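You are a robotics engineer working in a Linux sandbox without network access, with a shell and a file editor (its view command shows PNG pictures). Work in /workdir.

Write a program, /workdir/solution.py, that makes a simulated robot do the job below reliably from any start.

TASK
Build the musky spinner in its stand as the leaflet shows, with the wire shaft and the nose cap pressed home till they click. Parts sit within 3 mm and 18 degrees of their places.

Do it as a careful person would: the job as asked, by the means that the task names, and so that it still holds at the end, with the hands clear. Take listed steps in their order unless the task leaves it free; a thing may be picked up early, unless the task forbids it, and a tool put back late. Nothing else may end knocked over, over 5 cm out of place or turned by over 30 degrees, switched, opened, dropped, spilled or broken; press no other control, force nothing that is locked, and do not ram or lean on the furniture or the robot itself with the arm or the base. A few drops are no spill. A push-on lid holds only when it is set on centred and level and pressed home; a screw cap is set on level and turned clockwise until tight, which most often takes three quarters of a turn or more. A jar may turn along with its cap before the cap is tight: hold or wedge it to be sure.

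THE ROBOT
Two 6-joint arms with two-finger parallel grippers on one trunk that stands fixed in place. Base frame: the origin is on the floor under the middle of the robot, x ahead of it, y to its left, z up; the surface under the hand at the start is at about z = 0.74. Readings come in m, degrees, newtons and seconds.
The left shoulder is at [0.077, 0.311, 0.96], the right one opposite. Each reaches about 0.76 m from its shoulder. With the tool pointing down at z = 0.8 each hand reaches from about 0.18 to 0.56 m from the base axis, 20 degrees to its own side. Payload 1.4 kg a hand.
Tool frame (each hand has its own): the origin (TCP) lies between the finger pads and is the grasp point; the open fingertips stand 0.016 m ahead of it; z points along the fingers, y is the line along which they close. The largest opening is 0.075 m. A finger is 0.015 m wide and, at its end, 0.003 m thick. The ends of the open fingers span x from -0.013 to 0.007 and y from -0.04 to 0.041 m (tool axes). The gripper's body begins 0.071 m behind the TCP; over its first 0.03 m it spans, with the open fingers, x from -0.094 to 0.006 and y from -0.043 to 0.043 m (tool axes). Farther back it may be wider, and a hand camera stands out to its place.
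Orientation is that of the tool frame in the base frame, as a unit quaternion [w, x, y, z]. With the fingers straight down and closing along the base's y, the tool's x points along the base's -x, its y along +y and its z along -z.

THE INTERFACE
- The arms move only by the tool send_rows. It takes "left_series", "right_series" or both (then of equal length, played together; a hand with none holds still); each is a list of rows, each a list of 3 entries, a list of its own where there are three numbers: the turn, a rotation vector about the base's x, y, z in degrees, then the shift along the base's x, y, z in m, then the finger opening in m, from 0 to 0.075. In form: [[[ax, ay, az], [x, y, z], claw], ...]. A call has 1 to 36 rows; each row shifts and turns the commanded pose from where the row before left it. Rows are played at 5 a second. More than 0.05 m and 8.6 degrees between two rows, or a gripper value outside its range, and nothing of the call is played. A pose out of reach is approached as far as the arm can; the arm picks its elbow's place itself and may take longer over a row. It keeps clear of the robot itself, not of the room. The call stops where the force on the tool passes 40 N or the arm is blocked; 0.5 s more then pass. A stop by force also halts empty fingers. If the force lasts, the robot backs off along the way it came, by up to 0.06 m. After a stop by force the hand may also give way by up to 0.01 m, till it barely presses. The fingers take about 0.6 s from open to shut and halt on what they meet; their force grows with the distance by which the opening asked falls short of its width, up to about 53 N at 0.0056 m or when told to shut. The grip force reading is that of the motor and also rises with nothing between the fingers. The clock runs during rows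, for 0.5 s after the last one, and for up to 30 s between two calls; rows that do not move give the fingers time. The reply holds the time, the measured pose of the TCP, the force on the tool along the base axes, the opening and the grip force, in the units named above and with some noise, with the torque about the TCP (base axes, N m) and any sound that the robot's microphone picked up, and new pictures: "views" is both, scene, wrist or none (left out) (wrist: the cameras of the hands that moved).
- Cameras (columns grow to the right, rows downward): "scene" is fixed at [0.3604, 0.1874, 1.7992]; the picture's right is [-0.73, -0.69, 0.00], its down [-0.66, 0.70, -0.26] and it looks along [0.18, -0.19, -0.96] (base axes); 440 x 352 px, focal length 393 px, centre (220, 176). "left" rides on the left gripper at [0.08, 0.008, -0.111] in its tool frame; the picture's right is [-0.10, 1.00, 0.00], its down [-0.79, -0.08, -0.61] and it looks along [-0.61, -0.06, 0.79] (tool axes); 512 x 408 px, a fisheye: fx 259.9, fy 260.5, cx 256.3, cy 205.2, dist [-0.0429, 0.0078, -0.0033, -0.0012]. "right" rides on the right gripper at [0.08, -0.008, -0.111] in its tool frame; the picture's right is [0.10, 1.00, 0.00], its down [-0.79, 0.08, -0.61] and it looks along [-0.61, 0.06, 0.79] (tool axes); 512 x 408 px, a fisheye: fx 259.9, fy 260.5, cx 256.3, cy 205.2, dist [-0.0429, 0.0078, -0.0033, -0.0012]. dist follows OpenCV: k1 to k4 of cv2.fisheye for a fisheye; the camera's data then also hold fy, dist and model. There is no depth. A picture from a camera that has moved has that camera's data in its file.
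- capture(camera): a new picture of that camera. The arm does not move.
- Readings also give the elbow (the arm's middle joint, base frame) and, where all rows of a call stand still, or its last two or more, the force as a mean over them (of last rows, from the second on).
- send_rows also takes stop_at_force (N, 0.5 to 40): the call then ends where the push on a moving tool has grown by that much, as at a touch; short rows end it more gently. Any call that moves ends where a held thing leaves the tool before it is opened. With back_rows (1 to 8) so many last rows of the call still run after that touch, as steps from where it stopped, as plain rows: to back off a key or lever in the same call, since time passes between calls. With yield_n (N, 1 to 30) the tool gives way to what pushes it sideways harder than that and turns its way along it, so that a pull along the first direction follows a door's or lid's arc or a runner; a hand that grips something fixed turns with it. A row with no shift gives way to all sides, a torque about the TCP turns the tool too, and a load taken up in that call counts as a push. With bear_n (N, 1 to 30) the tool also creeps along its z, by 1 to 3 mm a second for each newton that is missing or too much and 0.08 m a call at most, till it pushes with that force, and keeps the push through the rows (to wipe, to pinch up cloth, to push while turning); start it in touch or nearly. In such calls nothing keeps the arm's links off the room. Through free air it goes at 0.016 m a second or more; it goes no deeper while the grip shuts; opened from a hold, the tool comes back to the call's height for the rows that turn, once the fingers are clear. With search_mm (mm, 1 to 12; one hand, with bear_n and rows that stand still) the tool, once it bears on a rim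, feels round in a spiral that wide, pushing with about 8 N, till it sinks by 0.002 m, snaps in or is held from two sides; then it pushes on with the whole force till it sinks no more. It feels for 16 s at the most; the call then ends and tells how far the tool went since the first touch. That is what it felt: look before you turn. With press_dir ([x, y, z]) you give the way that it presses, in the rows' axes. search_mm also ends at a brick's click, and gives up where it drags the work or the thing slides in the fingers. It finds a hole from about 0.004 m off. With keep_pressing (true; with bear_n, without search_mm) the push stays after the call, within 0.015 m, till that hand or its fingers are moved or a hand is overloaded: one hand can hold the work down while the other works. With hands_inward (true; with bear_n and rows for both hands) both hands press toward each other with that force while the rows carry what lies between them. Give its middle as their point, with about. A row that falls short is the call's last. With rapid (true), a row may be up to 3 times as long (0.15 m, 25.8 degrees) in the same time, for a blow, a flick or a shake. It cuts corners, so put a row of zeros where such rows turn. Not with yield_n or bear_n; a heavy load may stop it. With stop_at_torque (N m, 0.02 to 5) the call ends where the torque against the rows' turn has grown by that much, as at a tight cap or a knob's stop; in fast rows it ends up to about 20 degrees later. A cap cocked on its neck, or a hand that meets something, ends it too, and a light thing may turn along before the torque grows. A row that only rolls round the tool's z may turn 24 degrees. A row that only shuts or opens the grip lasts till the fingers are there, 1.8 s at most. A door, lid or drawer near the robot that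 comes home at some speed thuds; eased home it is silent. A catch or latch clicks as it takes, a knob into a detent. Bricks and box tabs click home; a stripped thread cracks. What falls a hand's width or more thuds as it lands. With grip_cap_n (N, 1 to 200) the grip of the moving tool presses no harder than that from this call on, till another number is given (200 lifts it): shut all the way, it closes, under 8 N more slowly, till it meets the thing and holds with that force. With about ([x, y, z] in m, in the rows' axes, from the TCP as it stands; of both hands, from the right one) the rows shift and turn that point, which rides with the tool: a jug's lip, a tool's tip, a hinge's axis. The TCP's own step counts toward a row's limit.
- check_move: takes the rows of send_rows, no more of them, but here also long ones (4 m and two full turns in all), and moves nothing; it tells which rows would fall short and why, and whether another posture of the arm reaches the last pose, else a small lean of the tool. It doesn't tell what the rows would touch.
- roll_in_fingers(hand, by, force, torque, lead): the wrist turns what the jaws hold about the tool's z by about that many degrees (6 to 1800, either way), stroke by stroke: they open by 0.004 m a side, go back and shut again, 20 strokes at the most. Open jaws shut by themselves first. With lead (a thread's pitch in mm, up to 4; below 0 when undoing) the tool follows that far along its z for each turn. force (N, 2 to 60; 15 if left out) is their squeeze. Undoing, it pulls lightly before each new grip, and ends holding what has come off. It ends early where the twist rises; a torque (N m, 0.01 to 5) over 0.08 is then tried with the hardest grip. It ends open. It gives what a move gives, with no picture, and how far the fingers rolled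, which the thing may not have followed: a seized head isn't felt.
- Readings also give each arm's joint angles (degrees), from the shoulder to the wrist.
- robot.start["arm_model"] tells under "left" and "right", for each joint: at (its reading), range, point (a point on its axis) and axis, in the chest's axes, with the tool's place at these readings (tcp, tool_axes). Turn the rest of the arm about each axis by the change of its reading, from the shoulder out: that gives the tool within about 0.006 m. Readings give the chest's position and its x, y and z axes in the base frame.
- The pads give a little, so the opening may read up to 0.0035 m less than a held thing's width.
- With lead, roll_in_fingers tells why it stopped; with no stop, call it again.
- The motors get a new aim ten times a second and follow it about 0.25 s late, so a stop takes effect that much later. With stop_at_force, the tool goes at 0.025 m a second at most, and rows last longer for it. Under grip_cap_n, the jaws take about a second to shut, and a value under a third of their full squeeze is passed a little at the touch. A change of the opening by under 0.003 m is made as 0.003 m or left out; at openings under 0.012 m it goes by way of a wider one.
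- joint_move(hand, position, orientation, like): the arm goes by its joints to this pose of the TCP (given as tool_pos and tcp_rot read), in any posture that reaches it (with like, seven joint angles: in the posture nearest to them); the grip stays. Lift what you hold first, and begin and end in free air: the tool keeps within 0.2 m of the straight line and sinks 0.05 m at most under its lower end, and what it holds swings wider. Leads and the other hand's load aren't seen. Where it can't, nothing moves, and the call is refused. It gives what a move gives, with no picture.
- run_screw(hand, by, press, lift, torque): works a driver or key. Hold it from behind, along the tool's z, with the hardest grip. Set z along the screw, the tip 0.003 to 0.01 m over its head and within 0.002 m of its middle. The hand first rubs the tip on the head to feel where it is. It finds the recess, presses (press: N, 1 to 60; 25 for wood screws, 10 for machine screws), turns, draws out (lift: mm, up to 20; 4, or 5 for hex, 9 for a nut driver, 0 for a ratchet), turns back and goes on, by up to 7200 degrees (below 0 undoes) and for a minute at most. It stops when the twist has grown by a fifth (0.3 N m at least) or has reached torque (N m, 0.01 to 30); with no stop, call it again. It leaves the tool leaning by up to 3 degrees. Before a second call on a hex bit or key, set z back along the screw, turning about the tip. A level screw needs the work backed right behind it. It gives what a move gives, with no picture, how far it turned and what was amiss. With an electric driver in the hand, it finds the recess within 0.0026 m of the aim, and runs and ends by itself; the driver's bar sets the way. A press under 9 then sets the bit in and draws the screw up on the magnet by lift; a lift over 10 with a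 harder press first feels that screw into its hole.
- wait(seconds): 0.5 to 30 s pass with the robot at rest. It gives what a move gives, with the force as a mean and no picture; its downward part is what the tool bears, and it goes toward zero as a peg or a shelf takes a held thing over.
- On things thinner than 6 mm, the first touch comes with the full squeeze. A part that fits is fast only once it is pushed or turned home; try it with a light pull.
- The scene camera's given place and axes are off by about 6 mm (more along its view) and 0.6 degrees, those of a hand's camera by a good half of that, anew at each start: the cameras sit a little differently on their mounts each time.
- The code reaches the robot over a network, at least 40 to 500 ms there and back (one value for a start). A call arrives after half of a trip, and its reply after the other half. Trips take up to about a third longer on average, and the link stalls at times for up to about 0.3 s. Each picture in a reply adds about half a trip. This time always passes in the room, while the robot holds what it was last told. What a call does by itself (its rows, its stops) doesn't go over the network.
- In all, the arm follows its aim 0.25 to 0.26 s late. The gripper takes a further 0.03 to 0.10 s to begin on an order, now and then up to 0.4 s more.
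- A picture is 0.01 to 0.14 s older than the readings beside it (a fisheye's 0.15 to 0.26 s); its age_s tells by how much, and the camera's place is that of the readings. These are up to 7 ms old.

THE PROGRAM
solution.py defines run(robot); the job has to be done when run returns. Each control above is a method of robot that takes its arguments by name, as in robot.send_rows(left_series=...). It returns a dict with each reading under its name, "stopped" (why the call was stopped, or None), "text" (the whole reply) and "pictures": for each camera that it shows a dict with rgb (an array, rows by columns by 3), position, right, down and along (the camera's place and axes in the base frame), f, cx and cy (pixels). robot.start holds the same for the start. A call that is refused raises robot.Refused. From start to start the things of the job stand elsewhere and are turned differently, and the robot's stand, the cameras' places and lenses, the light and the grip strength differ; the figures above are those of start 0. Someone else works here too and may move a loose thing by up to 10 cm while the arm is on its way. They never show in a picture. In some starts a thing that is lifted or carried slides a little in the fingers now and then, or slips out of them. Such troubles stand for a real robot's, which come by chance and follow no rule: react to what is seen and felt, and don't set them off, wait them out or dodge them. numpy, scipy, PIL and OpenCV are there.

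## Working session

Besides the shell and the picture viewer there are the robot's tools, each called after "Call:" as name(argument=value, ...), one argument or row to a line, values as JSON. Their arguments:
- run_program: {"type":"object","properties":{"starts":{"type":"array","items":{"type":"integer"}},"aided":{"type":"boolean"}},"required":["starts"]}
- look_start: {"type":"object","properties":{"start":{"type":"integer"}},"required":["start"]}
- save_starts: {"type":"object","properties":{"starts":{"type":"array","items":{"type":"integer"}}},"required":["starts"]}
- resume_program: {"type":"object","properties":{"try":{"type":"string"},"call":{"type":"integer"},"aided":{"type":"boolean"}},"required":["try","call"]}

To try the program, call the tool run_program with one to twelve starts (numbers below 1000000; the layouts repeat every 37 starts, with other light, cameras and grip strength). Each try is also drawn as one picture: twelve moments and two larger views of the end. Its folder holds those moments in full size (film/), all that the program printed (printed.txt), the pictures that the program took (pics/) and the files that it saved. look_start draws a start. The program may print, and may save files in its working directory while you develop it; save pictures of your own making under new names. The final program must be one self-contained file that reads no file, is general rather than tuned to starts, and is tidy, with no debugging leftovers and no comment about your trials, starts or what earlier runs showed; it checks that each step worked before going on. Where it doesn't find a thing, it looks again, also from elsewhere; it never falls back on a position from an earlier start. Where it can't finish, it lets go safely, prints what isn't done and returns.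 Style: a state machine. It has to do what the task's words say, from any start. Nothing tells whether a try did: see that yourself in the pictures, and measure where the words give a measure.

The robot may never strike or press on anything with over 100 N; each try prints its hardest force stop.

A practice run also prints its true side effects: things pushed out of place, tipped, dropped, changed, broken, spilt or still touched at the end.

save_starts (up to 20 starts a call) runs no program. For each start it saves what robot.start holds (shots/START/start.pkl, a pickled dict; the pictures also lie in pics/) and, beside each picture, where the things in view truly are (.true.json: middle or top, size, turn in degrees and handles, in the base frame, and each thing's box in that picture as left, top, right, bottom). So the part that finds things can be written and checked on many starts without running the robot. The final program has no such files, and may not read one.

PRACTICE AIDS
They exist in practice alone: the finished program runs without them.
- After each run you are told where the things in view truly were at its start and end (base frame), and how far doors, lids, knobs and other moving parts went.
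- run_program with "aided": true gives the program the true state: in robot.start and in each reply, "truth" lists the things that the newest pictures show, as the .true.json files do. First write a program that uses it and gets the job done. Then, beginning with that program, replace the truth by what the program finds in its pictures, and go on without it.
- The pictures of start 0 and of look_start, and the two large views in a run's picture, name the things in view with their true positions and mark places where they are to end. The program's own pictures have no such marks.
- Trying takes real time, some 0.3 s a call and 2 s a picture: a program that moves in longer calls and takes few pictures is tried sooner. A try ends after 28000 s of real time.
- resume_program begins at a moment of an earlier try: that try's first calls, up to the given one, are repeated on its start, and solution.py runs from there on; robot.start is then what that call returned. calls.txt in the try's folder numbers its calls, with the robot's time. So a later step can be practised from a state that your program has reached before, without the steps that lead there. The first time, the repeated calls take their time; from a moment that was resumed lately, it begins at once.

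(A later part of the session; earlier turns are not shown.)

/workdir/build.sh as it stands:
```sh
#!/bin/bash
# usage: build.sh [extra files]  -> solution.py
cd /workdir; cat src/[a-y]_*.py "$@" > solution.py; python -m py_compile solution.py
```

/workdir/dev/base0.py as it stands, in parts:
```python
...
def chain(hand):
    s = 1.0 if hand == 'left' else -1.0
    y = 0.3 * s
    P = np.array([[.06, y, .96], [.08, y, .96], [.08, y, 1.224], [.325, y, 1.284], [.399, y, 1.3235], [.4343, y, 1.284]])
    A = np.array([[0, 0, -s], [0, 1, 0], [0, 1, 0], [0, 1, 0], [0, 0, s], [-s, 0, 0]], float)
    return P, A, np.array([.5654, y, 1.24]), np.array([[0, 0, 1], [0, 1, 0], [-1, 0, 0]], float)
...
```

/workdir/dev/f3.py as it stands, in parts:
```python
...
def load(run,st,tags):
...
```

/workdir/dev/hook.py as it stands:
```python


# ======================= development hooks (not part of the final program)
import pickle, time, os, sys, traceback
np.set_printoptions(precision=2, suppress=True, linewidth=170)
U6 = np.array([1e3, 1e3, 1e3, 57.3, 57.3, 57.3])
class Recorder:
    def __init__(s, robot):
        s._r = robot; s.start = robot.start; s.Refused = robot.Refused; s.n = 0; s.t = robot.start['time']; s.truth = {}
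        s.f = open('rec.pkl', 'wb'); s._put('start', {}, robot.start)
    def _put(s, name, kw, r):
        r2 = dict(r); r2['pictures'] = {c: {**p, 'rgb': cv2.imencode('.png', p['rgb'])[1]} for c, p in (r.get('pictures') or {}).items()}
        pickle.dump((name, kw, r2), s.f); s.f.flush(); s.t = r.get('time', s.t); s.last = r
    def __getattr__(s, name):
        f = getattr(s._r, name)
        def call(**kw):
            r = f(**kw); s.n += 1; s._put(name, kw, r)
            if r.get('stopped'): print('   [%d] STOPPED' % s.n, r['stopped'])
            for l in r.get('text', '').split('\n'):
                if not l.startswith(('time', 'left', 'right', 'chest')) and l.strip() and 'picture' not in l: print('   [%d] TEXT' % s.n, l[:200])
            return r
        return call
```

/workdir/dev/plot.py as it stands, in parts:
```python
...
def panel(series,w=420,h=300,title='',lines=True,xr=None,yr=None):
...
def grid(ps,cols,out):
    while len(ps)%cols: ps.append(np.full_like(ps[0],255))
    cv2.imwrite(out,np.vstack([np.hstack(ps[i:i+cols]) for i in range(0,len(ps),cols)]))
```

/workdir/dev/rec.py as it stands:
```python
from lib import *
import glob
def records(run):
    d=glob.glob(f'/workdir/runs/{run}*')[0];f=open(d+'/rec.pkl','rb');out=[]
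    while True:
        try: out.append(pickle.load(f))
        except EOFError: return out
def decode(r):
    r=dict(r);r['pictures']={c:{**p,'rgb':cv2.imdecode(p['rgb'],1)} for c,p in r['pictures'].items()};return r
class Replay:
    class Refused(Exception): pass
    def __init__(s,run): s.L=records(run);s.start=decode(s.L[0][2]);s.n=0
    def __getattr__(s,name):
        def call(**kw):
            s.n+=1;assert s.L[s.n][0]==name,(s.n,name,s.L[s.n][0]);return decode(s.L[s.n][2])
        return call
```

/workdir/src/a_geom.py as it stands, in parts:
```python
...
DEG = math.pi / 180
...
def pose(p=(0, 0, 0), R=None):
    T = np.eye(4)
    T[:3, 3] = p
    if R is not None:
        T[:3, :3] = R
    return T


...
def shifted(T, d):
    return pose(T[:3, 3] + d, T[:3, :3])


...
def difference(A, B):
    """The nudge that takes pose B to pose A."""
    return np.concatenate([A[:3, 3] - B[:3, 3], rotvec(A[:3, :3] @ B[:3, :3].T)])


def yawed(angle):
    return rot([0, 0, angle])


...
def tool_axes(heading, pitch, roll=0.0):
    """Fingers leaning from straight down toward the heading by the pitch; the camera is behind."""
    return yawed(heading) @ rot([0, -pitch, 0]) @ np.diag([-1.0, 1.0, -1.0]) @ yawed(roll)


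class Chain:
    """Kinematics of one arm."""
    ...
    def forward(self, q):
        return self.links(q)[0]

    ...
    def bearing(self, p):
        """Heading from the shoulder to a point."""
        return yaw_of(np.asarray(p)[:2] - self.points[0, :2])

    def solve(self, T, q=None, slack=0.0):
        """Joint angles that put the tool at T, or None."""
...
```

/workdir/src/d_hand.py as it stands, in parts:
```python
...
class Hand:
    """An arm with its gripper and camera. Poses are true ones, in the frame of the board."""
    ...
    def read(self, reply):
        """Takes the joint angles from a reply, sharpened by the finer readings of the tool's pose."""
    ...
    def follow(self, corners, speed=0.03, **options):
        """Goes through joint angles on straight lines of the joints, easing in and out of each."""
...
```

Call:
resume_program(
  try="011_start0",
  call=33,
)

```text
start 0: the program crashed; ended at 175 s after 27 calls; force stops 0; side effects: none; picture: runs/012_start0/film.png
truly, at the start (base frame, m): wire stand middle [0.464, 0.029, 0.78], turned 106.0 degrees; silicone skirt middle [0.463, 0.35, 0.773], turned 39.0 degrees; bullet weight middle [0.45, 0.201, 0.774], turned -87.0 degrees; glass bead middle [0.455, -0.059, 0.769], turned -87.0 degrees; brass body middle [0.466, 0.272, 0.776], turned -87.0 degrees; glass bead middle [0.459, -0.129, 0.769], turned -87.0 degrees; large twin spoon middle [0.712, -0.172, 0.77], turned 167.0 degrees; glass bead middle [0.525, -0.055, 0.769], turned -87.0 degrees; glass bead middle [0.529, -0.125, 0.769], turned -87.0 degrees; small twin spoon middle [0.492, 0.128, 0.76], turned -110.0 degrees; wire shaft middle [0.63, 0.206, 0.865], turned -87.0 degrees; nose cap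 middle [0.53, 0.216, 0.776], turned -87.0 degrees; teal t-shirt middle [0.526, 0.514, 0.779], its own corners (two of the hem, then the upper outer ends) [[0.521, 0.434, 0.746], [0.503, 0.509, 0.745], [0.624, 0.531, 0.745], [0.453, 0.453, 0.747]], the middle of its top edge [0.579, 0.606, 0.746], 17% lying open; shallow basket middle [0.536, 0.505, 0.78], turned 0.0 degrees; folded teal t-shirt middle [0.532, -0.352, 0.792], turned -90.0 degrees; spinner kit board middle [0.548, 0.076, 0.77], turned -87.0 degrees
truly, at the end (base frame, m): wire stand middle [0.464, 0.029, 0.78], turned 106.0 degrees; silicone skirt middle [0.463, 0.35, 0.773], turned 39.0 degrees; bullet weight middle [0.451, 0.201, 0.774], turned -87.0 degrees; glass bead middle [0.455, -0.059, 0.769], turned -87.0 degrees; brass body middle [0.467, 0.272, 0.776], turned -87.0 degrees; glass bead middle [0.459, -0.129, 0.769], turned -87.0 degrees; large twin spoon middle [0.704, -0.232, 0.754], turned -178.0 degrees; glass bead middle [0.525, -0.055, 0.769], turned -87.0 degrees; glass bead middle [0.529, -0.125, 0.769], turned -87.0 degrees; small twin spoon middle [0.492, 0.128, 0.76], turned -110.0 degrees; wire shaft middle [0.631, 0.206, 0.865], turned -87.0 degrees; nose cap middle [0.53, 0.216, 0.776], turned -87.0 degrees; spinner kit board middle [0.548, 0.077, 0.77], turned -87.0 degrees; spinner leaflet middle [0.889, 0.066, 0.873], turned -87.0 degrees; teal t-shirt middle [0.526, 0.514, 0.779], its own corners (two of the hem, then the upper outer ends) [[0.521, 0.434, 0.746], [0.503, 0.509, 0.745], [0.624, 0.531, 0.745], [0.453, 0.453, 0.747]], the middle of its top edge [0.579, 0.606, 0.746], 17% lying open; shallow basket middle [0.536, 0.505, 0.78], turned 0.0 degrees

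(0, 0, -12) tip [ 1.91  0.53 -3.63] lag [ 0.44  6.26  2.62  3.19  2.34 -0.3 ] F [-7.2 -3.1 16.1]
(3, 0, -12) tip [ 3.45 -0.75 -3.07] lag [-0.04  5.99  1.73  2.75  3.8  -0.93] F [-3.7 -2.2 14.5]
(-3, 0, -12) tip [ 0.91  2.65 -3.63] lag [0.91 6.74 2.95 4.5  1.13 0.19] F [-2.6 -4.  15.9]
(0, 3, -12) tip [ 0.15  4.93 -3.01] lag [1.34 6.1  2.27 3.01 0.12 0.11] F [-4.4 -5.4 13.9]
(0, -3, -12) tip [ 4.68 -3.4  -3.74] lag [-0.5   6.41  2.9   3.82  4.84 -0.89] F [-3.9  0.1 15.9]
(0, 0, -12) tip [ 2.35  0.96 -3.68] lag [ 0.31  6.1   2.9   3.11  2.4  -0.41] F [-4.8 -3.8 14.1]
(0, 0, -18) tip [ 1.14  1.4  -5.52] lag [ 0.45  8.89  3.31  5.29  3.4  -0.48] F [-6.3 -4.3 21.2]
   [23] STOPPED stopped in row 7 (right hand): the arm was blocked (hand on something outside); the commanded pose is now the measured one
   [23] TEXT stops so far: 1
   [23] TEXT stopped in row 7 (right hand): the arm was blocked (hand on something outside); the commanded pose is now the measured one
(0, 0, -24) tip [4.4  4.02 0.09] lag [ 0.25  8.64  3.06  5.09  3.15 -0.64] F [-0.6 -1.6  1.7]
   [24] TEXT stops so far: 1
(0, 0, -12) tip [17.85  7.14 15.66] lag [ 0.39  5.96  6.42  2.58  2.4  -0.42] F [ 4.3  1.9 -0.6]
   [25] TEXT stops so far: 1
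(0, 0, -6) tip [38.73 20.26 47.65] lag [ 0.3   3.45  9.5   1.97  2.15 -0.39] F [0.9 0.4 0. ]
   [26] TEXT stops so far: 1
(0, 0, 0) tip [59.5  32.56 86.37] lag [ 0.25  0.35 14.79 -0.22  2.04 -0.57] F [-3.8 -1.7  0.4]
Traceback (most recent call last):
  File "solution.py", line 1296, in run
    for z in (2,10,30): h.glide(at(z*MM));show('z%d'%z)
                        ~~~~~~~^^^^^^^^^^
  File "solution.py", line 783, in glide
    return self.play_rows(self.lead(self.line(T, step)), **options)
           ~~~~~~~~~~~~~~^^^^^^^^^^^^^^^^^^^^^^^^^^^^^^^^^^^^^^^^^^
  File "solution.py", line 740, in play_rows
    reply = self.robot.send_rows(**{self.name + '_series': rows[first:first + 36]}, views=views, **options)
  File "solution.py", line 1251, in call
    r = f(**kw); s.n += 1; s._put(name, kw, r)
Refused: row 1 steps farther than a row can; nothing moved
```

```bash
cd /workdir && head -24 runs/012_start0/printed.txt; cd dev; python - <<'EOF'
from rec import *
L=records('012_start0')
for n,(nm,kw,r) in enumerate(L[20:],20): print(n,len(kw['right_series']),np.sum([x[1] for x in kw['right_series']],0)*1e3,r['right_tool_pos'],r['right_joint angles'],r['time'])
print(L[23][2]['text'])
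EOF
```

```text
33 34
   [2] TEXT taken
reg [-1.05 -0.55  0.47 -0.09  0.07 -0.02] [ 1.08  1.   -0.23  0.01 -0.07  0.02] 328.5658440589905
z12 tip [-1.    2.23 12.51] lag [ 0.32  0.86  0.   -1.27  0.24  0.18] F [-0.7 -0.7 -0.5]
z8 tip [-0.04  2.25  5.48] lag [ 0.13  0.73 -0.22 -0.42  0.23  0.19] F [ 5.7  3.6 -0.7]
z6 tip [0.38 0.34 6.42] lag [ 0.16  0.45 -0.12 -0.64  0.2  -0.02] F [-2.6 -1.   0. ]
z4 tip [0.94 0.83 4.97] lag [ 0.07  0.75  0.41 -0.94  0.36 -0.05] F [-5.5 -3.1  1.2]
z3 tip [ 0.22 -0.16  2.5 ] lag [ 0.14  0.75  0.29 -0.71  0.62  0.2 ] F [ 0.5  1.8 -0.1]
z2 tip [-0.17 -0.29  1.9 ] lag [ 0.17  1.02 -0.25 -0.44  0.46  0.17] F [0.3 0.3 0.6]
z1 tip [0.32 0.57 1.45] lag [ 0.05  0.79  0.39 -1.11  0.41  0.11] F [ 4.9  2.  -0.2]
z0 tip [1.31 0.35 1.12] lag [ 0.26  0.42  0.79 -1.24  0.66  0.06] F [ 1.3  1.8 -0.1]
z-1 tip [1.34 0.69 0.45] lag [ 0.28  0.68  0.4  -0.51  0.75 -0.06] F [-4.4 -2.6  1.7]
z-2 tip [1.27 0.78 0.21] lag [ 0.27  1.19  0.03 -0.    0.8  -0.12] F [-1.3 -0.7  1.3]
z-3 tip [1.36 0.52 0.29] lag [ 0.21  1.4   0.31 -0.22  0.62 -0.21] F [-5.4 -3.8  1.5]
(0, 0, -4) tip [ 1.83  0.38 -1.03] lag [ 0.27  2.86  1.48  0.53  1.17 -0.19] F [-2.6 -2.1  6.6]
(0, 0, -8) tip [ 1.69  0.4  -2.26] lag [ 0.33  4.49  2.3   1.52  1.76 -0.2 ] F [-1.6 -0.9 10.7]
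(0, 0, -12) tip [ 1.91  0.53 -3.63] lag [ 0.44  6.26  2.62  3.19  2.34 -0.3 ] F [-7.2 -3.1 16.1]
(3, 0, -12) tip [ 3.45 -0.75 -3.07] lag [-0.04  5.99  1.73  2.75  3.8  -0.93] F [-3.7 -2.2 14.5]
(-3, 0, -12) tip [ 0.91  2.65 -3.63] lag [0.91 6.74 2.95 4.5  1.13 0.19] F [-2.6 -4.  15.9]
(0, 3, -12) tip [ 0.15  4.93 -3.01] lag [1.34 6.1  2.27 3.01 0.12 0.11] F [-4.4 -5.4 13.9]
(0, -3, -12) tip [ 4.68 -3.4  -3.74] lag [-0.5   6.41  2.9   3.82  4.84 -0.89] F [-3.9  0.1 15.9]
(0, 0, -12) tip [ 2.35  0.96 -3.68] lag [ 0.31  6.1   2.9   3.11  2.4  -0.41] F [-4.8 -3.8 14.1]
(0, 0, -18) tip [ 1.14  1.4  -5.52] lag [ 0.45  8.89  3.31  5.29  3.4  -0.48] F [-6.3 -4.3 21.2]
   [23] STOPPED stopped in row 7 (right hand): the arm was blocked (hand on something outside); the commanded pose is now the measured one
20 7 [ 12.4 -36.9  -9.8] [0.5839, 0.0101, 0.7628] [27.4, 64.9, 0.0, 61.6, 14.7, 73.4, -18.9] 162.2
21 7 [-5.8 18.6  4.7] [0.5817, 0.0137, 0.7628] [27.8, 65.0, 0.0, 61.3, 15.0, 73.2, -18.8] 164.3
22 7 [-22.8 -14.8 -31.6] [0.5812, 0.0126, 0.7611] [27.6, 64.8, 0.0, 62.4, 13.8, 73.0, -18.7] 166.4
23 7 [-24.6 -15.7 -29.2] [0.5841, 0.0149, 0.7667] [27.4, 64.3, 0.0, 63.0, 12.4, 71.9, -18.5] 168.4
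24 7 [15.  10.8 23.9] [0.5962, 0.0205, 0.7822] [27.7, 65.2, 0.0, 57.8, 15.5, 73.2, -18.8] 170.5
25 7 [20.9 13.7 34. ] [0.6155, 0.0334, 0.814] [27.8, 65.2, 0.0, 53.2, 15.1, 72.7, -18.8] 172.6
26 7 [18.8 12.6 36.1] [0.6345, 0.0464, 0.8523] [27.8, 65.7, 0.0, 46.4, 16.3, 72.0, -18.6] 174.8
time: 168.4
left_tool_pos: [0.402, 0.3699, 1.0399]
left_tcp_rot: [0.305, -0.098, 0.947, 0.028]
left_wrist_force: [0.7, 0.6, 0.0]
left_mean force: [0.64, -0.08, 0.11]
left_torque: [0.03, -0.01, -0.01]
left_opening: 0.075
left_finger_force: 0.0
left_joint angles: [-11.7, -5.4, 0.0, 100.5, 49.2, 89.8, 0.2]
left_elbow: [0.055, 0.299, 1.2228]
right_tool_pos: [0.5841, 0.0149, 0.7667]
right_tcp_rot: [0.328, -0.411, 0.833, 0.173]
right_wrist_force: [-0.6, -1.6, 1.7]
right_mean force: [-6.28, -4.29, 27.35]
right_torque: [0.03, -0.04, 0.06]
right_opening: 0.0
right_finger_force: 37.5
right_joint angles: [27.4, 64.3, 0.0, 63.0, 12.4, 71.9, -18.5]
right_elbow: [0.289, -0.181, 1.0749]
right joints allow a turn about the tool's z of: [140.0, -100.0]
chest position: [-0.0001, -0.0001, 0.9599]
chest axes: [[1.0, 0.0, 0.0], [0.0, 1.0, 0.0], [0.0, 0.0, 1.0]]
stops so far: 1
stopped in row 7 (right hand): the arm was blocked (hand on something outside); the commanded pose is now the measured one
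```

```bash
cd /workdir
cat dev/x2.py dev/x3.py dev/x4.py dev/x6.py dev/an3.py dev/plot.py
```

```text
def run(robot):
    A = Arm(robot)
    h = 'right'
    A.move(h, [0.40, -0.02, 1.02], tool_R(40, 45), rel='cmd', hold=3, tag='a')
    for k in range(3):
        A.move(h, A.cmd[h][0], A.cmd[h][1], rel='cmd', tag='still')
    r = robot.wait(seconds=3); print(r[h+'_tool_pos'], r['time'])
    q0, e = ik(h, *A.cmd[h])
    def goq(q, tag, **k):
        p, R = fk(h, q); A.move(h, p, R, rel='cmd', tag=tag, **k); A.log[-1]['qc'] = q.copy()
    for j in range(6):
        seq = list(np.arange(0.3, 1.81, 0.3)) + list(np.arange(1.5, -1.81, -0.3)) + list(np.arange(-1.5, 0.01, 0.3))
        for a in seq:
            q = q0.copy(); q[j] += np.radians(a); goq(q, 'j%d' % j)
    rng = np.random.default_rng(0)
    for k in range(40):
        goq(q0 + np.radians(rng.uniform(-1.5, 1.5, 6)), 'rnd')
    A.save()

@guarded
def run(robot, A):
    h = 'right'
    A.move(h, [0.40, 0.03, 1.02], tool_R(44, 40), rel='cmd', hold=3, tag='a')
    q0, e = ik(h, *A.cmd[h])
    def path(qs, tag):
        rows = []
        for q in qs:
            p, R = fk(h, q); p0, R0 = A.cmd[h]
            rows.append([list(map(float, np.degrees(logr(R @ R0.T)))), list(map(float, p - p0)), 0.075]); A.cmd[h] = [p, R]
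        r = robot.send_rows(right_series=rows); A.keep(tag, r, qc=qs[-1].copy(), cmd=tuple(A.cmd[h]))
    for j in (3, 1, 2):
        for a in list(np.arange(0.07, 1.5, 0.07)) + list(np.arange(1.4, -0.01, -0.07)):
            q = q0.copy(); q[j] += np.radians(a); path([q], 'f%d' % j)
    # the same approach, repeated
    d = np.radians([1.5, -1.5, -1.5, -2, 2, 2])
    for k in range(10):
        path([q0 + d, q0 + d, q0], 'rep1')
    for k in range(10):
        path([q0 + d, q0 + d, q0 + .66 * d, q0 + .33 * d, q0], 'rep3')
    for k in range(10):
        s = np.radians([.05, .05, .05, .05, .05, .05]) * k
        path([q0 + d + s, q0 + d + s, q0 + s], 'shift')
    # decaying dither
    rng = np.random.default_rng(0)
    for k in range(16):
        s = np.radians(rng.uniform(-.7, .7, 6))
        path([q0 + s + d * a for a in (.8, .8, -.6, -.6, .45, .45, -.3, -.3, .2, .2, -.1, -.1, 0)], 'dith')
    for k in range(6):
        path([q0 + d * 1.5, q0 + d * 1.5, q0], "ev0")
        for i in range(3):
            r = robot.wait(seconds=0.5 if i < 2 else 3); A.keep('ev', r, qc=q0.copy(), cmd=tuple(A.cmd[h]))
    A.save()

@guarded
def run(robot, A):
    h = 'right'
    A.move(h, [0.40, 0.03, 1.02], tool_R(44, 40), rel='cmd', hold=3, tag='a')
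    def rows(rs, tag):
        for a, d in rs:
            A.cmd[h] = [A.cmd[h][0] + np.array(d), rv(np.radians(a)) @ A.cmd[h][1]]
        r = robot.send_rows(right_series=[[list(map(float, a)), list(map(float, d)), 0.075] for a, d in rs]); A.keep(tag, r, cmd=tuple(A.cmd[h]))
    Z = (0, 0, 0)
    for k in range(16): rows([(Z, (0, 0, .02)), (Z, Z), (Z, (0, 0, -.02))], 'updown')
    for k in range(8): rows([(Z, (0, 0, -.02)), (Z, Z), (Z, (0, 0, .02))], 'downup')
    for k in range(8): rows([(Z, (0, 0, .02))] + [(Z, Z)] * 2 + [(Z, (0, 0, -.004))] * 5 + [(Z, Z)] * 3, 'updown_slow')
    for k in range(3): rows([(Z, (0, .0004, 0))] * 30, 'y.4')
    rows([(Z, (0, -.036, 0))], 'back')
    for k in range(6): rows([(Z, (0, .00004, 0))] * 36, 'y.04')
    rows([(Z, (0, -.00864, 0))], 'back')
    for k in range(4): rows([((0, 0, .04), Z)] * 36, 'r.04')
    rows([((0, 0, -5.76), Z)], 'back')
    for k in range(24): rows([(Z, (0, 0, -.0005))], 'z-.5')
    for k in range(24): rows([(Z, (.00035, .00035, 0))], 'rad.5')
    for k in range(24): rows([(Z, (-.00035, .00035, 0))], 'tan.5')

@guarded
def run(robot, A):
    home = {'left': [0.27, 0.46, 1.0], 'right': [0.27, -0.46, 1.0]}
    for h, o, s in (('right', 'left', -1), ('left', 'right', 1)):
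        A.move(o, home[o], tool_R(-35 * s, 10), tag='park')
        p = np.array([.36, .05 + .08 * s, .93]); R = tool_R(math.degrees(math.atan2(p[1] - .3 * s, p[0] - .06)), 25)
        q0, e = ik(h, p, R); A.move(h, p, R, hold=2)
        for j in range(6):
            for sg in (1, -1):
                d = np.zeros(6); d[j] = 3 * sg
                A.move(h, *fk(h, q0 + np.radians(d)), v=0.01, w=1.5, hold=1)
                A.move(h, p, R, v=0.004, w=.5, hold=3, views='wrist', tag='hys%d' % j)
        for k in range(8):
            d = np.zeros(6); d[0] = [.3, .6, .9, .6, .3, 0, -.3, 0][k]
            A.move(h, *fk(h, q0 + np.radians(d)), hold=2, views='wrist', tag='st')
import sys,glob; sys.path.insert(0,'dev')
from an2 import *
L=pickle.load(open(sorted(glob.glob('runs/*/log.pkl'))[-1],'rb'));ps=[]
for j in (3,1,2):
    S=[l for l in L if l['tag']=='f%d'%j]
    c=np.degrees([l['qc'] for l in S]);m=np.degrees([qfine(l['r'],'right') for l in S]);c0=c[-1]
    ps.append(panel([(c[:,j]-c0[j],m[:,k]-c0[k]) for k in [j]+[k for k in (1,2,3) if k!=j]],title='j%d'%j,w=560,h=420))
grid(ps,3,'pics/a.png')
for l in L:
    if l['tag'] in ('rep1','rep3','shift','dith','ev0','ev'):
        r=l['r'];print(l['tag'],np.degrees(qfine(r,'right')-l['qc']),np.round((np.array(r['right_tool_pos'])-l['cmd'][0])*1000,1))
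import numpy as np, cv2
def panel(series,w=420,h=300,title='',lines=True,xr=None,yr=None):
    im=np.full((h,w,3),255,np.uint8)
    X=np.concatenate([np.asarray(s[0],float) for s in series]);Y=np.concatenate([np.asarray(s[1],float) for s in series])
    x0,x1=xr or (X.min(),X.max());y0,y1=yr or (Y.min(),Y.max())
    if x1-x0<1e-9:x1+=1
    if y1-y0<1e-9:y1+=1
    f=lambda x,y:(int(45+(x-x0)/(x1-x0)*(w-55)),int(h-20-(y-y0)/(y1-y0)*(h-40)))
    for t in np.linspace(0,1,5):
        cv2.line(im,f(x0,y0+t*(y1-y0)),f(x1,y0+t*(y1-y0)),(225,225,225));cv2.line(im,f(x0+t*(x1-x0),y0),f(x0+t*(x1-x0),y1),(225,225,225))
        cv2.putText(im,'%.3g'%(y0+t*(y1-y0)),(0,f(x0,y0+t*(y1-y0))[1]+4),0,0.38,(0,0,0));cv2.putText(im,'%.3g'%(x0+t*(x1-x0)),(f(x0+t*(x1-x0),y0)[0]-14,h-5),0,0.38,(0,0,0))
    cols=[(200,0,0),(0,0,220),(0,150,0),(0,140,200),(160,0,160),(90,90,90)]
    for k,(x,y) in enumerate(series):
        P=[f(a,b) for a,b in zip(x,y)]
        for i,p in enumerate(P):
            cv2.circle(im,p,2,cols[k%6],-1)
            if lines and i: cv2.line(im,P[i-1],p,cols[k%6])
    cv2.putText(im,title,(50,13),0,0.45,(0,0,0));return im
def grid(ps,cols,out):
    while len(ps)%cols: ps.append(np.full_like(ps[0],255))
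    cv2.imwrite(out,np.vstack([np.hstack(ps[i:i+cols]) for i in range(0,len(ps),cols)]))
```

```bash
cd /workdir/dev && cat > g4.py <<'EOF'
from lib import *
from plot import *
class RB: pass
def qf(r,h):
    H=Hand.__new__(Hand);H.name=h;H.chain=Chain(1 if h=='left' else -1);H.q=None;H.read(r);return H.q
C=Chain(-1);ps=[]
L=pickle.load(open('../runs/005_start1/log.pkl','rb'))
for j in (1,2,3):
    S=[l for l in L if l['tag']=='f%d'%j];c=np.degrees([l['qc'] for l in S]);m=np.degrees([qf(l['r'],'right') for l in S]);c0=c[-1]
    ps.append(panel([(c[:,j]-c0[j],m[:,k]-c0[k]) for k in [j]+[k for k in (1,2,3) if k!=j]],title='j%d'%j,w=520,h=330))
L=pickle.load(open('../runs/006_start1/log.pkl','rb'))
for tag in ('z-.5','rad.5','tan.5'):
    S=[l for l in L if l['tag']==tag];q=np.array([qf(l['r'],'right') for l in S]);c=np.array([C.solve(pose(l['cmd'][0],l['cmd'][1]),q[0]) for l in S]);n=np.arange(len(S))
    for j in (range(1,4) if tag!='tan.5' else (0,4,5)):
        ps.append(panel([(n,np.degrees(c[:,j]-c[0,j])),(n,np.degrees(q[:,j]-c[0,j]))],title=tag+' j%d'%j,w=520,h=330))
grid(ps,3,'/tmp/m.png')
EOF
python g4.py
```

```text
Traceback (most recent call last):
  File "/workdir/dev/g4.py", line 7, in <module>
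    L=pickle.load(open('../runs/005_start1/log.pkl','rb'))
                  ~~~~^^^^^^^^^^^^^^^^^^^^^^^^^^^^^^^^^^^
FileNotFoundError: [Errno 2] No such file or directory: '../runs/005_start1/log.pkl'
```

View /tmp/m.png

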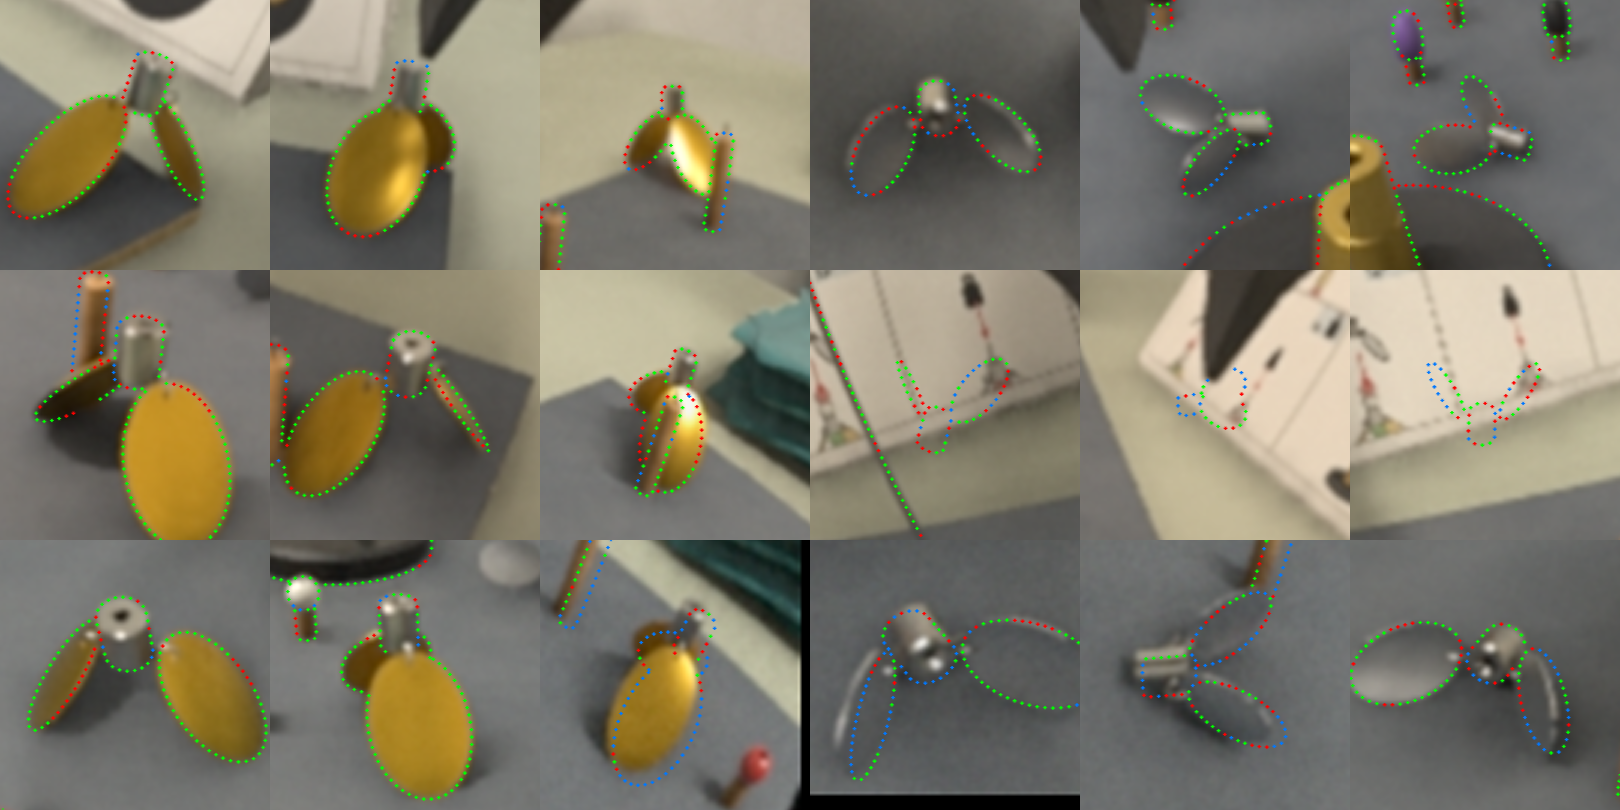

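```bash
cd /workdir/dev && python - <<'EOF'
import glob,pickle,collections
for f in sorted(glob.glob('../runs/*/log.pkl')):
    try:
        L=pickle.load(open(f,'rb'));print(f,dict(collections.Counter(l['tag'] for l in L)))
    except Exception as e: print(f,e)
EOF
```

```text
../runs/003_start0/log.pkl {'a': 1, 'b': 1, 'c': 1, 'd': 1, 'e': 1, 'f': 1, 'g': 2, 'h': 1, 'i': 2, 'j': 1, 'k': 1, 'l': 1, 'm': 1, 'n': 1}
../runs/004_start0/log.pkl {'a': 1, 'still': 3, 'j0': 24, 'j1': 24, 'j2': 24, 'j3': 24, 'j4': 24, 'j5': 24, 'rnd': 40}
../runs/006_start1/log.pkl {'a': 1, 'f3': 42, 'f1': 42, 'f2': 42, 'rep1': 10, 'rep3': 10, 'shift': 10, 'dith': 16, 'ev0': 6, 'ev': 18}
../runs/007_start1/log.pkl {'a': 1, 'updown': 16, 'downup': 8, 'updown_slow': 8, 'y.4': 3, 'back': 3, 'y.04': 6, 'r.04': 4, 'z-.5': 24, 'rad.5': 24, 'tan.5': 24}
../runs/008_start0/log.pkl {'start': 1, 'park': 2, 'cal': 36, '': 12, 'hys': 8, 'fing': 8}
../runs/008_start5/log.pkl {'start': 1, 'park': 2, 'cal': 36, '': 12, 'hys': 8, 'fing': 8}
../runs/008_start7/log.pkl {'start': 1, 'park': 2, 'cal': 36, '': 12, 'hys': 8, 'fing': 8}
../runs/009_start0/log.pkl {'park': 2, '': 26, 'hys0': 4, 'hys1': 4, 'hys2': 4, 'hys3': 4, 'hys4': 4, 'hys5': 4, 'st': 16}
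../runs/009_start7/log.pkl {'park': 2, '': 26, 'hys0': 4, 'hys1': 4, 'hys2': 4, 'hys3': 4, 'hys4': 4, 'hys5': 4, 'st': 16}
../runs/010_start7/log.pkl {'side_r': 1, 'side': 5, '': 40, 'large': 6, 'bead': 1, 'stand': 2, 'bullet': 1, 'body': 1, 'skirt': 1, 'nose': 1, 'grab': 4, 'small': 2}
```

```bash
cd /workdir/dev && sed -i 's/006_start1/007_start1/; s/005_start1/006_start1/' g4.py && python g4.py
```

```text
(no output)
```

View /tmp/m.png

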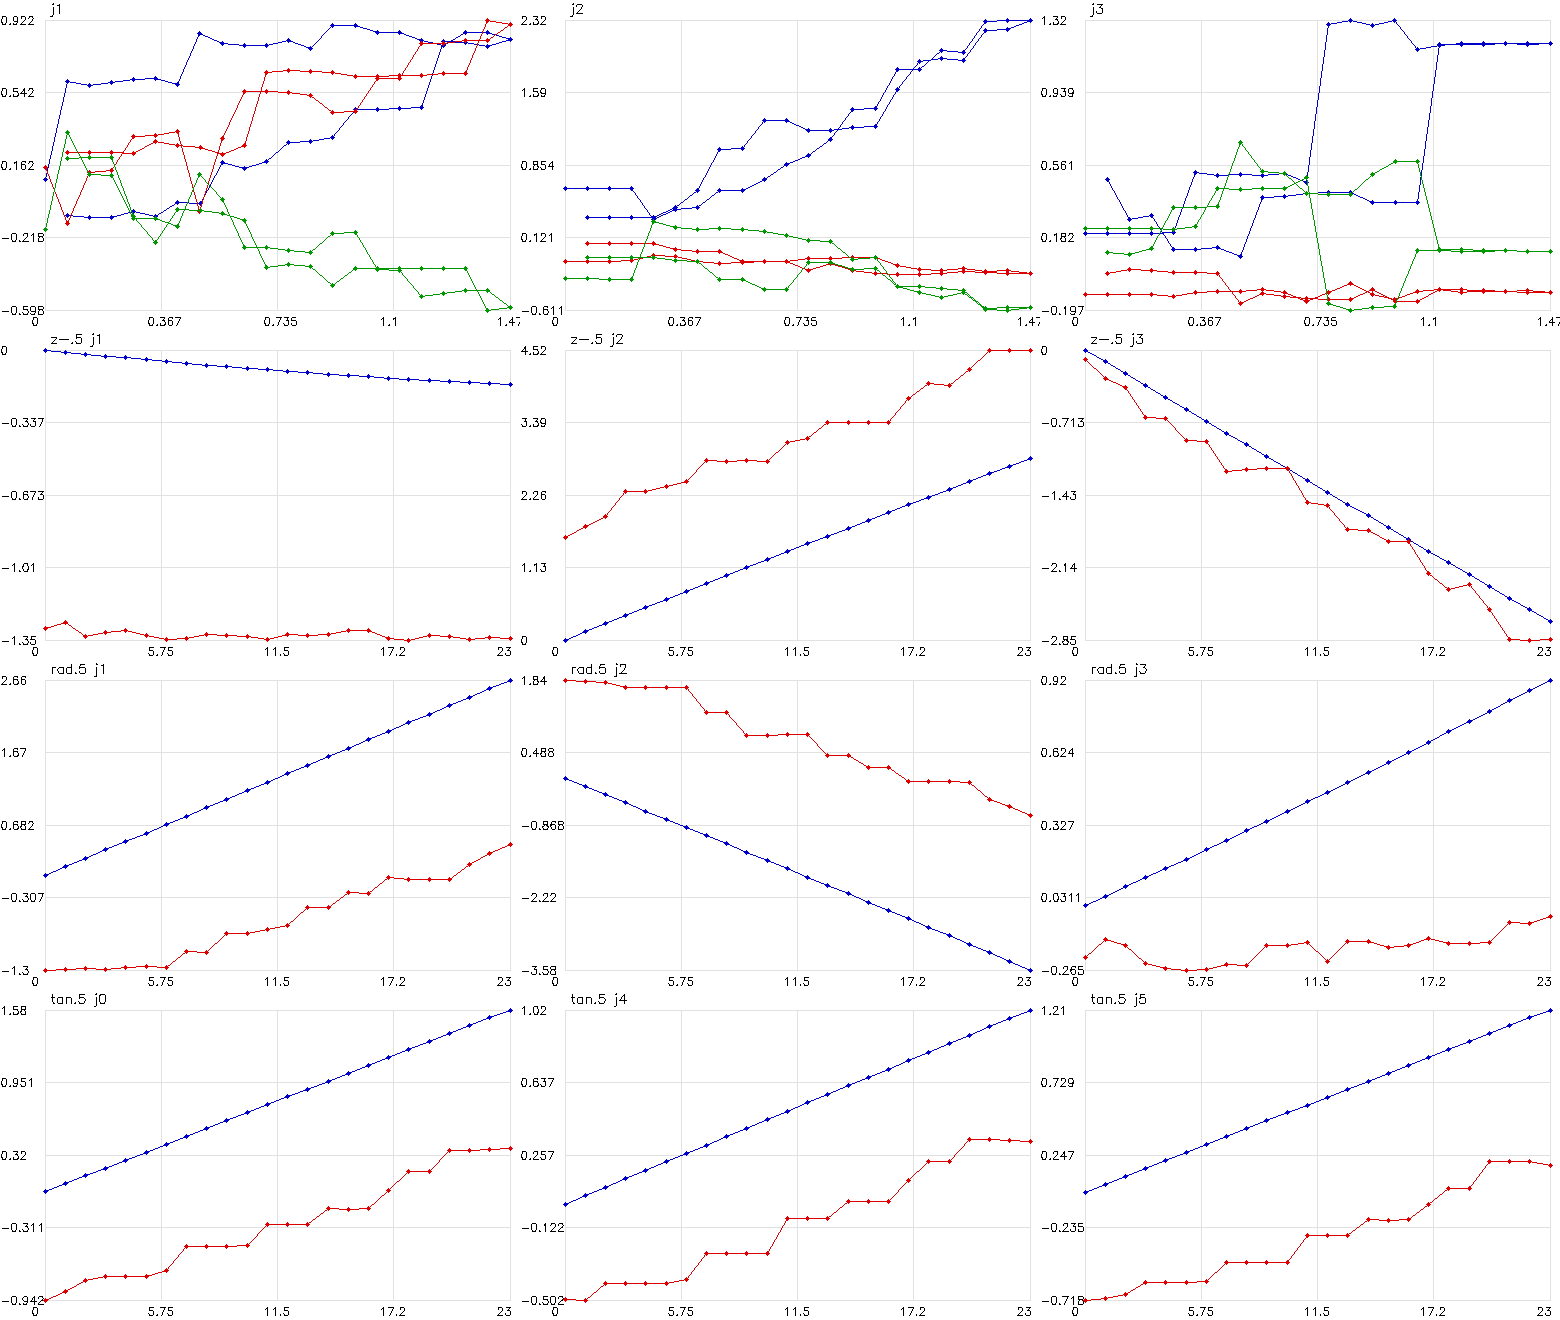

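```bash
cd /workdir/dev && cat > g5.py <<'EOF'
exec(open('g4.py').read().split("C=Chain")[0])
C=Chain(-1);np.set_printoptions(precision=2)
def show(L,tags,n=8):
  for tag in tags:
    S=[l for l in L if l['tag']==tag][:n];q=np.array([qf(l['r'],'right') for l in S]);T0=C.forward(q.mean(0));print(tag)
    Y=yawed(-C.bearing(T0[:3,3]))
    for x in q:
        d=difference(C.forward(x),T0);print('  ',np.degrees(x-q.mean(0)),Y@d[:3]*1e3,np.degrees(Y@d[3:]))
show(pickle.load(open('../runs/006_start1/log.pkl','rb')),('rep1',))
show(pickle.load(open('../runs/007_start1/log.pkl','rb')),('updown','updown_slow'))
L=pickle.load(open('../runs/007_start1/log.pkl','rb'))
for tag in ('z-.5','tan.5'):
    S=[l for l in L if l['tag']==tag];q=np.array([qf(l['r'],'right') for l in S]);print(tag)
    for a,b in zip(q[:16],q[1:]):
        d=difference(C.forward(b),C.forward(a));Y=yawed(-C.bearing(C.forward(a)[:3,3]));print('  ',np.degrees(b-a),Y@d[:3]*1e3,np.degrees(Y@d[3:]))
EOF
python g5.py
```

```text
rep1
   [ 0.22  0.22 -0.53  0.31  0.38  0.29] [0.83 0.96 1.09] [-0.1  -0.01 -0.24]
   [ 0.06  0.39 -0.8   0.16  0.31  0.02] [ 2.47 -0.34  1.85] [-0.22 -0.26 -0.15]
   [ 0.    0.01  0.16  0.42 -0.02  0.11] [-2.08  0.16 -2.06] [ 0.08  0.59 -0.07]
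   [-0.03 -0.39  0.58 -0.16 -0.13 -0.19] [-1.76 -0.05 -0.38] [-0.03  0.04  0.2 ]
   [ 0.13  0.1  -0.13  0.21  0.05 -0.16] [-0.25  0.76 -0.41] [-0.14  0.19  0.21]
   [-0.2  -0.46  0.88 -0.58 -0.42 -0.19] [-1.26 -0.54 -0.82] [ 0.19 -0.17  0.22]
   [-0.27  0.02 -0.12  0.02 -0.25 -0.08] [ 0.32 -1.61  0.59] [ 0.14 -0.08 -0.06]
   [ 0.09  0.12 -0.04 -0.39  0.07  0.2 ] [1.7  0.67 0.15] [ 0.08 -0.31 -0.11]
updown
   [-0.05  0.18  0.22 -0.28  0.05  0.08] [ 0.47 -0.48 -2.29] [ 0.01  0.12 -0.14]
   [-0.09  0.16  0.07 -0.23 -0.04  0.01] [ 0.79 -0.6  -1.19] [ 0.03 -0.01 -0.07]
   [ 0.   -0.15  0.55 -0.14  0.02 -0.  ] [-1.49 -0.03 -2.1 ] [-0.02  0.26 -0.01]
   [ 0.08 -0.12  0.45 -0.35  0.03  0.01] [-0.31  0.58 -1.18] [-0.02 -0.03  0.05]
   [-0.1  -0.18  0.23 -0.13 -0.04 -0.06] [-0.46 -0.71  0.19] [-0.01 -0.08 -0.02]
   [ 0.03 -0.17 -0.53  0.43 -0.04 -0.02] [-0.01  0.33  3.91] [ 0.02 -0.28  0.07]
   [ 0.11  0.12 -0.43  0.35  0.04  0.01] [0.26 0.77 1.15] [-0.02  0.03  0.07]
   [ 0.01  0.17 -0.55  0.35 -0.03 -0.02] [0.71 0.14 1.51] [ 0.01 -0.03  0.04]
updown_slow
   [ 0.03 -0.08 -0.   -0.02  0.02 -0.  ] [-0.    0.21  0.66] [-0.01 -0.1   0.02]
   [-0.03  0.08 -0.08 -0.08  0.   -0.02] [ 0.66 -0.3   0.03] [-0.01 -0.08 -0.02]
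   [ 0.03  0.1  -0.39  0.31  0.01  0.02] [0.28 0.27 1.11] [0.01 0.01 0.02]
   [-0.03  0.07 -0.38  0.23 -0.   -0.02] [ 0.49 -0.24  1.42] [-0.01 -0.08 -0.02]
   [-0.02  0.08 -0.07  0.03 -0.01  0.  ] [ 0.2  -0.13 -0.19] [ 0.01  0.04 -0.02]
   [ 0.04  0.    0.15 -0.07  0.01  0.02] [-0.22  0.32 -0.82] [0.01 0.08 0.02]
   [ 0.    0.01 -0.05  0.02 -0.   -0.01] [0.13 0.04 0.22] [-0.   -0.02  0.01]
   [-0.02 -0.27  0.84 -0.41 -0.01  0.  ] [-1.56 -0.16 -2.43] [ 0.01  0.15 -0.02]
z-.5
   [ 0.01  0.03  0.18 -0.19 -0.    0.  ] [ 0.12  0.11 -0.98] [0.   0.02 0.01]
   [ 0.   -0.06  0.15 -0.09 -0.04 -0.04] [-0.22  0.08 -0.29] [ 0.   -0.    0.05]
   [ 0.01  0.01  0.39 -0.3   0.02  0.01] [-0.22  0.07 -2.04] [-0.01  0.11 -0.01]
   [ 0.03  0.01  0.   -0.01  0.07  0.01] [ 0.04  0.04 -0.08] [-0.05  0.   -0.02]
   [-0.   -0.02  0.07 -0.22 -0.02 -0.01] [0.54 0.05 0.17] [ 0.01 -0.17  0.02]
   [ 0.18 -0.02  0.09 -0.01  0.11  0.11] [-0.28  1.27 -0.39] [-0.01  0.06  0.03]
   [ 0.    0.01  0.31 -0.3   0.   -0.  ] [ 0.03 -0.   -1.47] [0.   0.02 0.  ]
   [-0.01  0.02 -0.    0.03  0.02  0.  ] [-0.08 -0.15 -0.18] [-0.01  0.04 -0.03]
   [-0.01 -0.01  0.    0.01  0.   -0.  ] [-0.04 -0.06 -0.  ] [-0.    0.01 -0.01]
   [-0.13 -0.01 -0.01 -0.   -0.08 -0.  ] [ 0.02 -0.82  0.09] [ 0.06 -0.01 -0.08]
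   [ 0.15 -0.01  0.29 -0.33  0.06 -0.  ] [ 0.21  1.03 -1.13] [-0.04 -0.05  0.11]
   [-0.07  0.02  0.05 -0.03  0.   -0.01] [-0.06 -0.61 -0.46] [-0.01  0.05 -0.07]
   [-0.02 -0.01  0.26 -0.24  0.   -0.01] [-0.02 -0.17 -1.12] [-0.01  0.01 -0.02]
   [-0.01  0.01 -0.   -0.01  0.   -0.  ] [ 0.04 -0.06  0.  ] [-0.   -0.01 -0.01]
   [-0.    0.02  0.01 -0.11  0.02  0.03] [ 0.41 -0.04  0.05] [ 0.01 -0.09 -0.04]
   [0. 0. 0. 0. 0. 0.] [0. 0. 0.] [0. 0. 0.]
tan.5
   [ 0.08 -0.08  0.04 -0.09 -0.    0.01] [0.13 0.67 0.57] [ 0.01 -0.13  0.07]
   [ 0.09  0.05 -0.05  0.06  0.09  0.02] [-0.02  0.56 -0.23] [-0.05  0.07  0.02]
   [ 0.03 -0.    0.03 -0.06  0.    0.08] [ 0.14  0.33 -0.02] [ 0.05 -0.04 -0.03]
   [0. 0. 0. 0. 0. 0.] [0. 0. 0.] [0. 0. 0.]
   [0. 0. 0. 0. 0. 0.] [0. 0. 0.] [0. 0. 0.]
   [0.05 0.   0.01 0.   0.02 0.01] [-0.05  0.4  -0.08] [-0.01  0.02  0.03]
   [ 0.2   0.01 -0.04  0.07  0.14  0.12] [-0.11  1.41 -0.02] [-0.02  0.05  0.02]
   [0. 0. 0. 0. 0. 0.] [0. 0. 0.] [0. 0. 0.]
   [0. 0. 0. 0. 0. 0.] [0. 0. 0.] [0. 0. 0.]
   [ 0.01 -0.    0.    0.   -0.    0.  ] [-0.    0.12 -0.  ] [0.   0.   0.01]
   [0.18 0.   0.01 0.01 0.19 0.18] [-0.06  1.13 -0.08] [-0.03  0.02 -0.07]
   [0. 0. 0. 0. 0. 0.] [0. 0. 0.] [0. 0. 0.]
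   [0. 0. 0. 0. 0. 0.] [0. 0. 0.] [0. 0. 0.]
   [ 0.13  0.   -0.01 -0.01  0.09  0.1 ] [0.08 0.94 0.08] [-0.   -0.02 -0.  ]
   [-0.01  0.11 -0.08  0.    0.   -0.  ] [ 0.38 -0.05 -0.36] [-0.    0.03 -0.  ]
   [ 0.01 -0.06  0.02  0.01 -0.    0.  ] [-0.13  0.06  0.33] [ 0.   -0.03  0.01]
```

```bash
cd /workdir && cat > dev/t3.py <<'EOF'
def run(robot):
    R = Recorder(robot); h=Hand(R,'right'); log=[]
    q0=h.chain.solve(pose([.40,.0,1.0],tool_axes(40*DEG,45*DEG)))
    h.follow([q0],hold=2)
    def ramp(tag,n,rows,step,hold=0,turn=0,**kw):
        for sg in (1,-1):
            for k in range(n):
                d=(np.array([-.6,.4,.7])*step*sg*1e-3).round(4).tolist()
                r=R.send_rows(right_series=[[[0,0,turn*sg],d,.075]]*rows+[[[0,0,0],[0,0,0],.075]]*hold,**kw);h.read(r)
                log.append((tag,sg,np.array(d)*rows,turn*sg*rows,h.q.copy(),r['time']))
    ramp('1x3',14,1,3);ramp('3x1',14,3,1);ramp('1x3h',14,1,3,hold=5);ramp('1x1',24,1,1);ramp('1x3stop',14,1,3,stop_at_force=30)
    ramp('8x1',6,8,1);ramp('1x3yield',14,1,3,yield_n=30)
    pickle.dump(log,open('log.pkl','wb'))
EOF
./build.sh dev/hook.py dev/t3.py
```

```text
(no output)
```

Call:
run_program(
  starts=[0],
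)

```text
start 0: the program ran to its end; ended at 242 s after 201 calls; force stops 0; side effects: none; picture: runs/013_start0/film.png
truly, at the start (base frame, m): wire stand middle [0.464, 0.029, 0.78], turned 106.0 degrees; silicone skirt middle [0.463, 0.35, 0.773], turned 39.0 degrees; bullet weight middle [0.45, 0.201, 0.774], turned -87.0 degrees; glass bead middle [0.455, -0.059, 0.769], turned -87.0 degrees; brass body middle [0.466, 0.272, 0.776], turned -87.0 degrees; glass bead middle [0.459, -0.129, 0.769], turned -87.0 degrees; large twin spoon middle [0.712, -0.172, 0.77], turned 167.0 degrees; glass bead middle [0.525, -0.055, 0.769], turned -87.0 degrees; glass bead middle [0.529, -0.125, 0.769], turned -87.0 degrees; small twin spoon middle [0.492, 0.128, 0.76], turned -110.0 degrees; wire shaft middle [0.63, 0.206, 0.865], turned -87.0 degrees; nose cap middle [0.53, 0.216, 0.776], turned -87.0 degrees; teal t-shirt middle [0.526, 0.514, 0.779], its own corners (two of the hem, then the upper outer ends) [[0.521, 0.434, 0.746], [0.503, 0.509, 0.745], [0.624, 0.531, 0.745], [0.453, 0.453, 0.747]], the middle of its top edge [0.579, 0.606, 0.746], 17% lying open; shallow basket middle [0.536, 0.505, 0.78], turned 0.0 degrees; folded teal t-shirt middle [0.532, -0.352, 0.792], turned -90.0 degrees; spinner kit board middle [0.548, 0.076, 0.77], turned -87.0 degrees
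truly, at the end (base frame, m): wire stand middle [0.464, 0.029, 0.78], turned 106.0 degrees; silicone skirt middle [0.463, 0.35, 0.773], turned 39.0 degrees; bullet weight middle [0.45, 0.201, 0.774], turned -87.0 degrees; glass bead middle [0.455, -0.059, 0.769], turned -87.0 degrees; brass body middle [0.466, 0.272, 0.776], turned -87.0 degrees; glass bead middle [0.459, -0.129, 0.769], turned -87.0 degrees; large twin spoon middle [0.712, -0.172, 0.77], turned 167.0 degrees; glass bead middle [0.525, -0.055, 0.769], turned -87.0 degrees; glass bead middle [0.529, -0.125, 0.769], turned -87.0 degrees; small twin spoon middle [0.492, 0.128, 0.76], turned -110.0 degrees; wire shaft middle [0.63, 0.206, 0.865], turned -87.0 degrees; nose cap middle [0.53, 0.216, 0.776], turned -87.0 degrees; spinner kit board middle [0.548, 0.076, 0.77], turned -87.0 degrees; teal t-shirt middle [0.526, 0.514, 0.779], its own corners (two of the hem, then the upper outer ends) [[0.521, 0.434, 0.746], [0.503, 0.509, 0.745], [0.624, 0.531, 0.745], [0.453, 0.453, 0.747]], the middle of its top edge [0.579, 0.606, 0.746], 17% lying open; shallow basket middle [0.536, 0.505, 0.78], turned 0.0 degrees; folded teal t-shirt middle [0.532, -0.352, 0.792], turned -90.0 degrees
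```

```bash
cd /workdir/dev && cat > g6.py <<'EOF'
from lib import *
from plot import *
L=pickle.load(open('../runs/013_start0/log.pkl','rb'));C=Chain(-1)
T=pose([.40,.0,1.0],tool_axes(40*DEG,45*DEG));E=[];Q=[];tags=[]
for tag,sg,d,t,q,tm in L:
    T=shifted(T,d);e=difference(C.forward(q),T);Y=yawed(-41*DEG);E.append(np.r_[Y@e[:3]*1e3,np.degrees(Y@e[3:])]);Q.append(np.degrees(q-C.solve(T,q)));tags.append(tag)
E=np.array(E);Q=np.array(Q);n=np.arange(len(E))
print([(t,tags.index(t)) for t in dict.fromkeys(tags)])
grid([panel([(n,E[:,k]) for k in range(3)],w=1500,h=300,title='radial(b) tang(r) z(g) mm'),panel([(n,E[:,k]) for k in range(3,6)],w=1500,h=300,title='rot'),
 panel([(n,Q[:,k]) for k in (0,4,5)],w=1500,h=300,title='j0 j4 j5'),panel([(n,Q[:,k]) for k in (1,2,3)],w=1500,h=300,title='j1 j2 j3')],1,'/tmp/m.png')
EOF
python g6.py
```

```text
[('1x3', 0), ('3x1', 28), ('1x3h', 56), ('1x1', 84), ('1x3stop', 132), ('8x1', 160), ('1x3yield', 172)]
```

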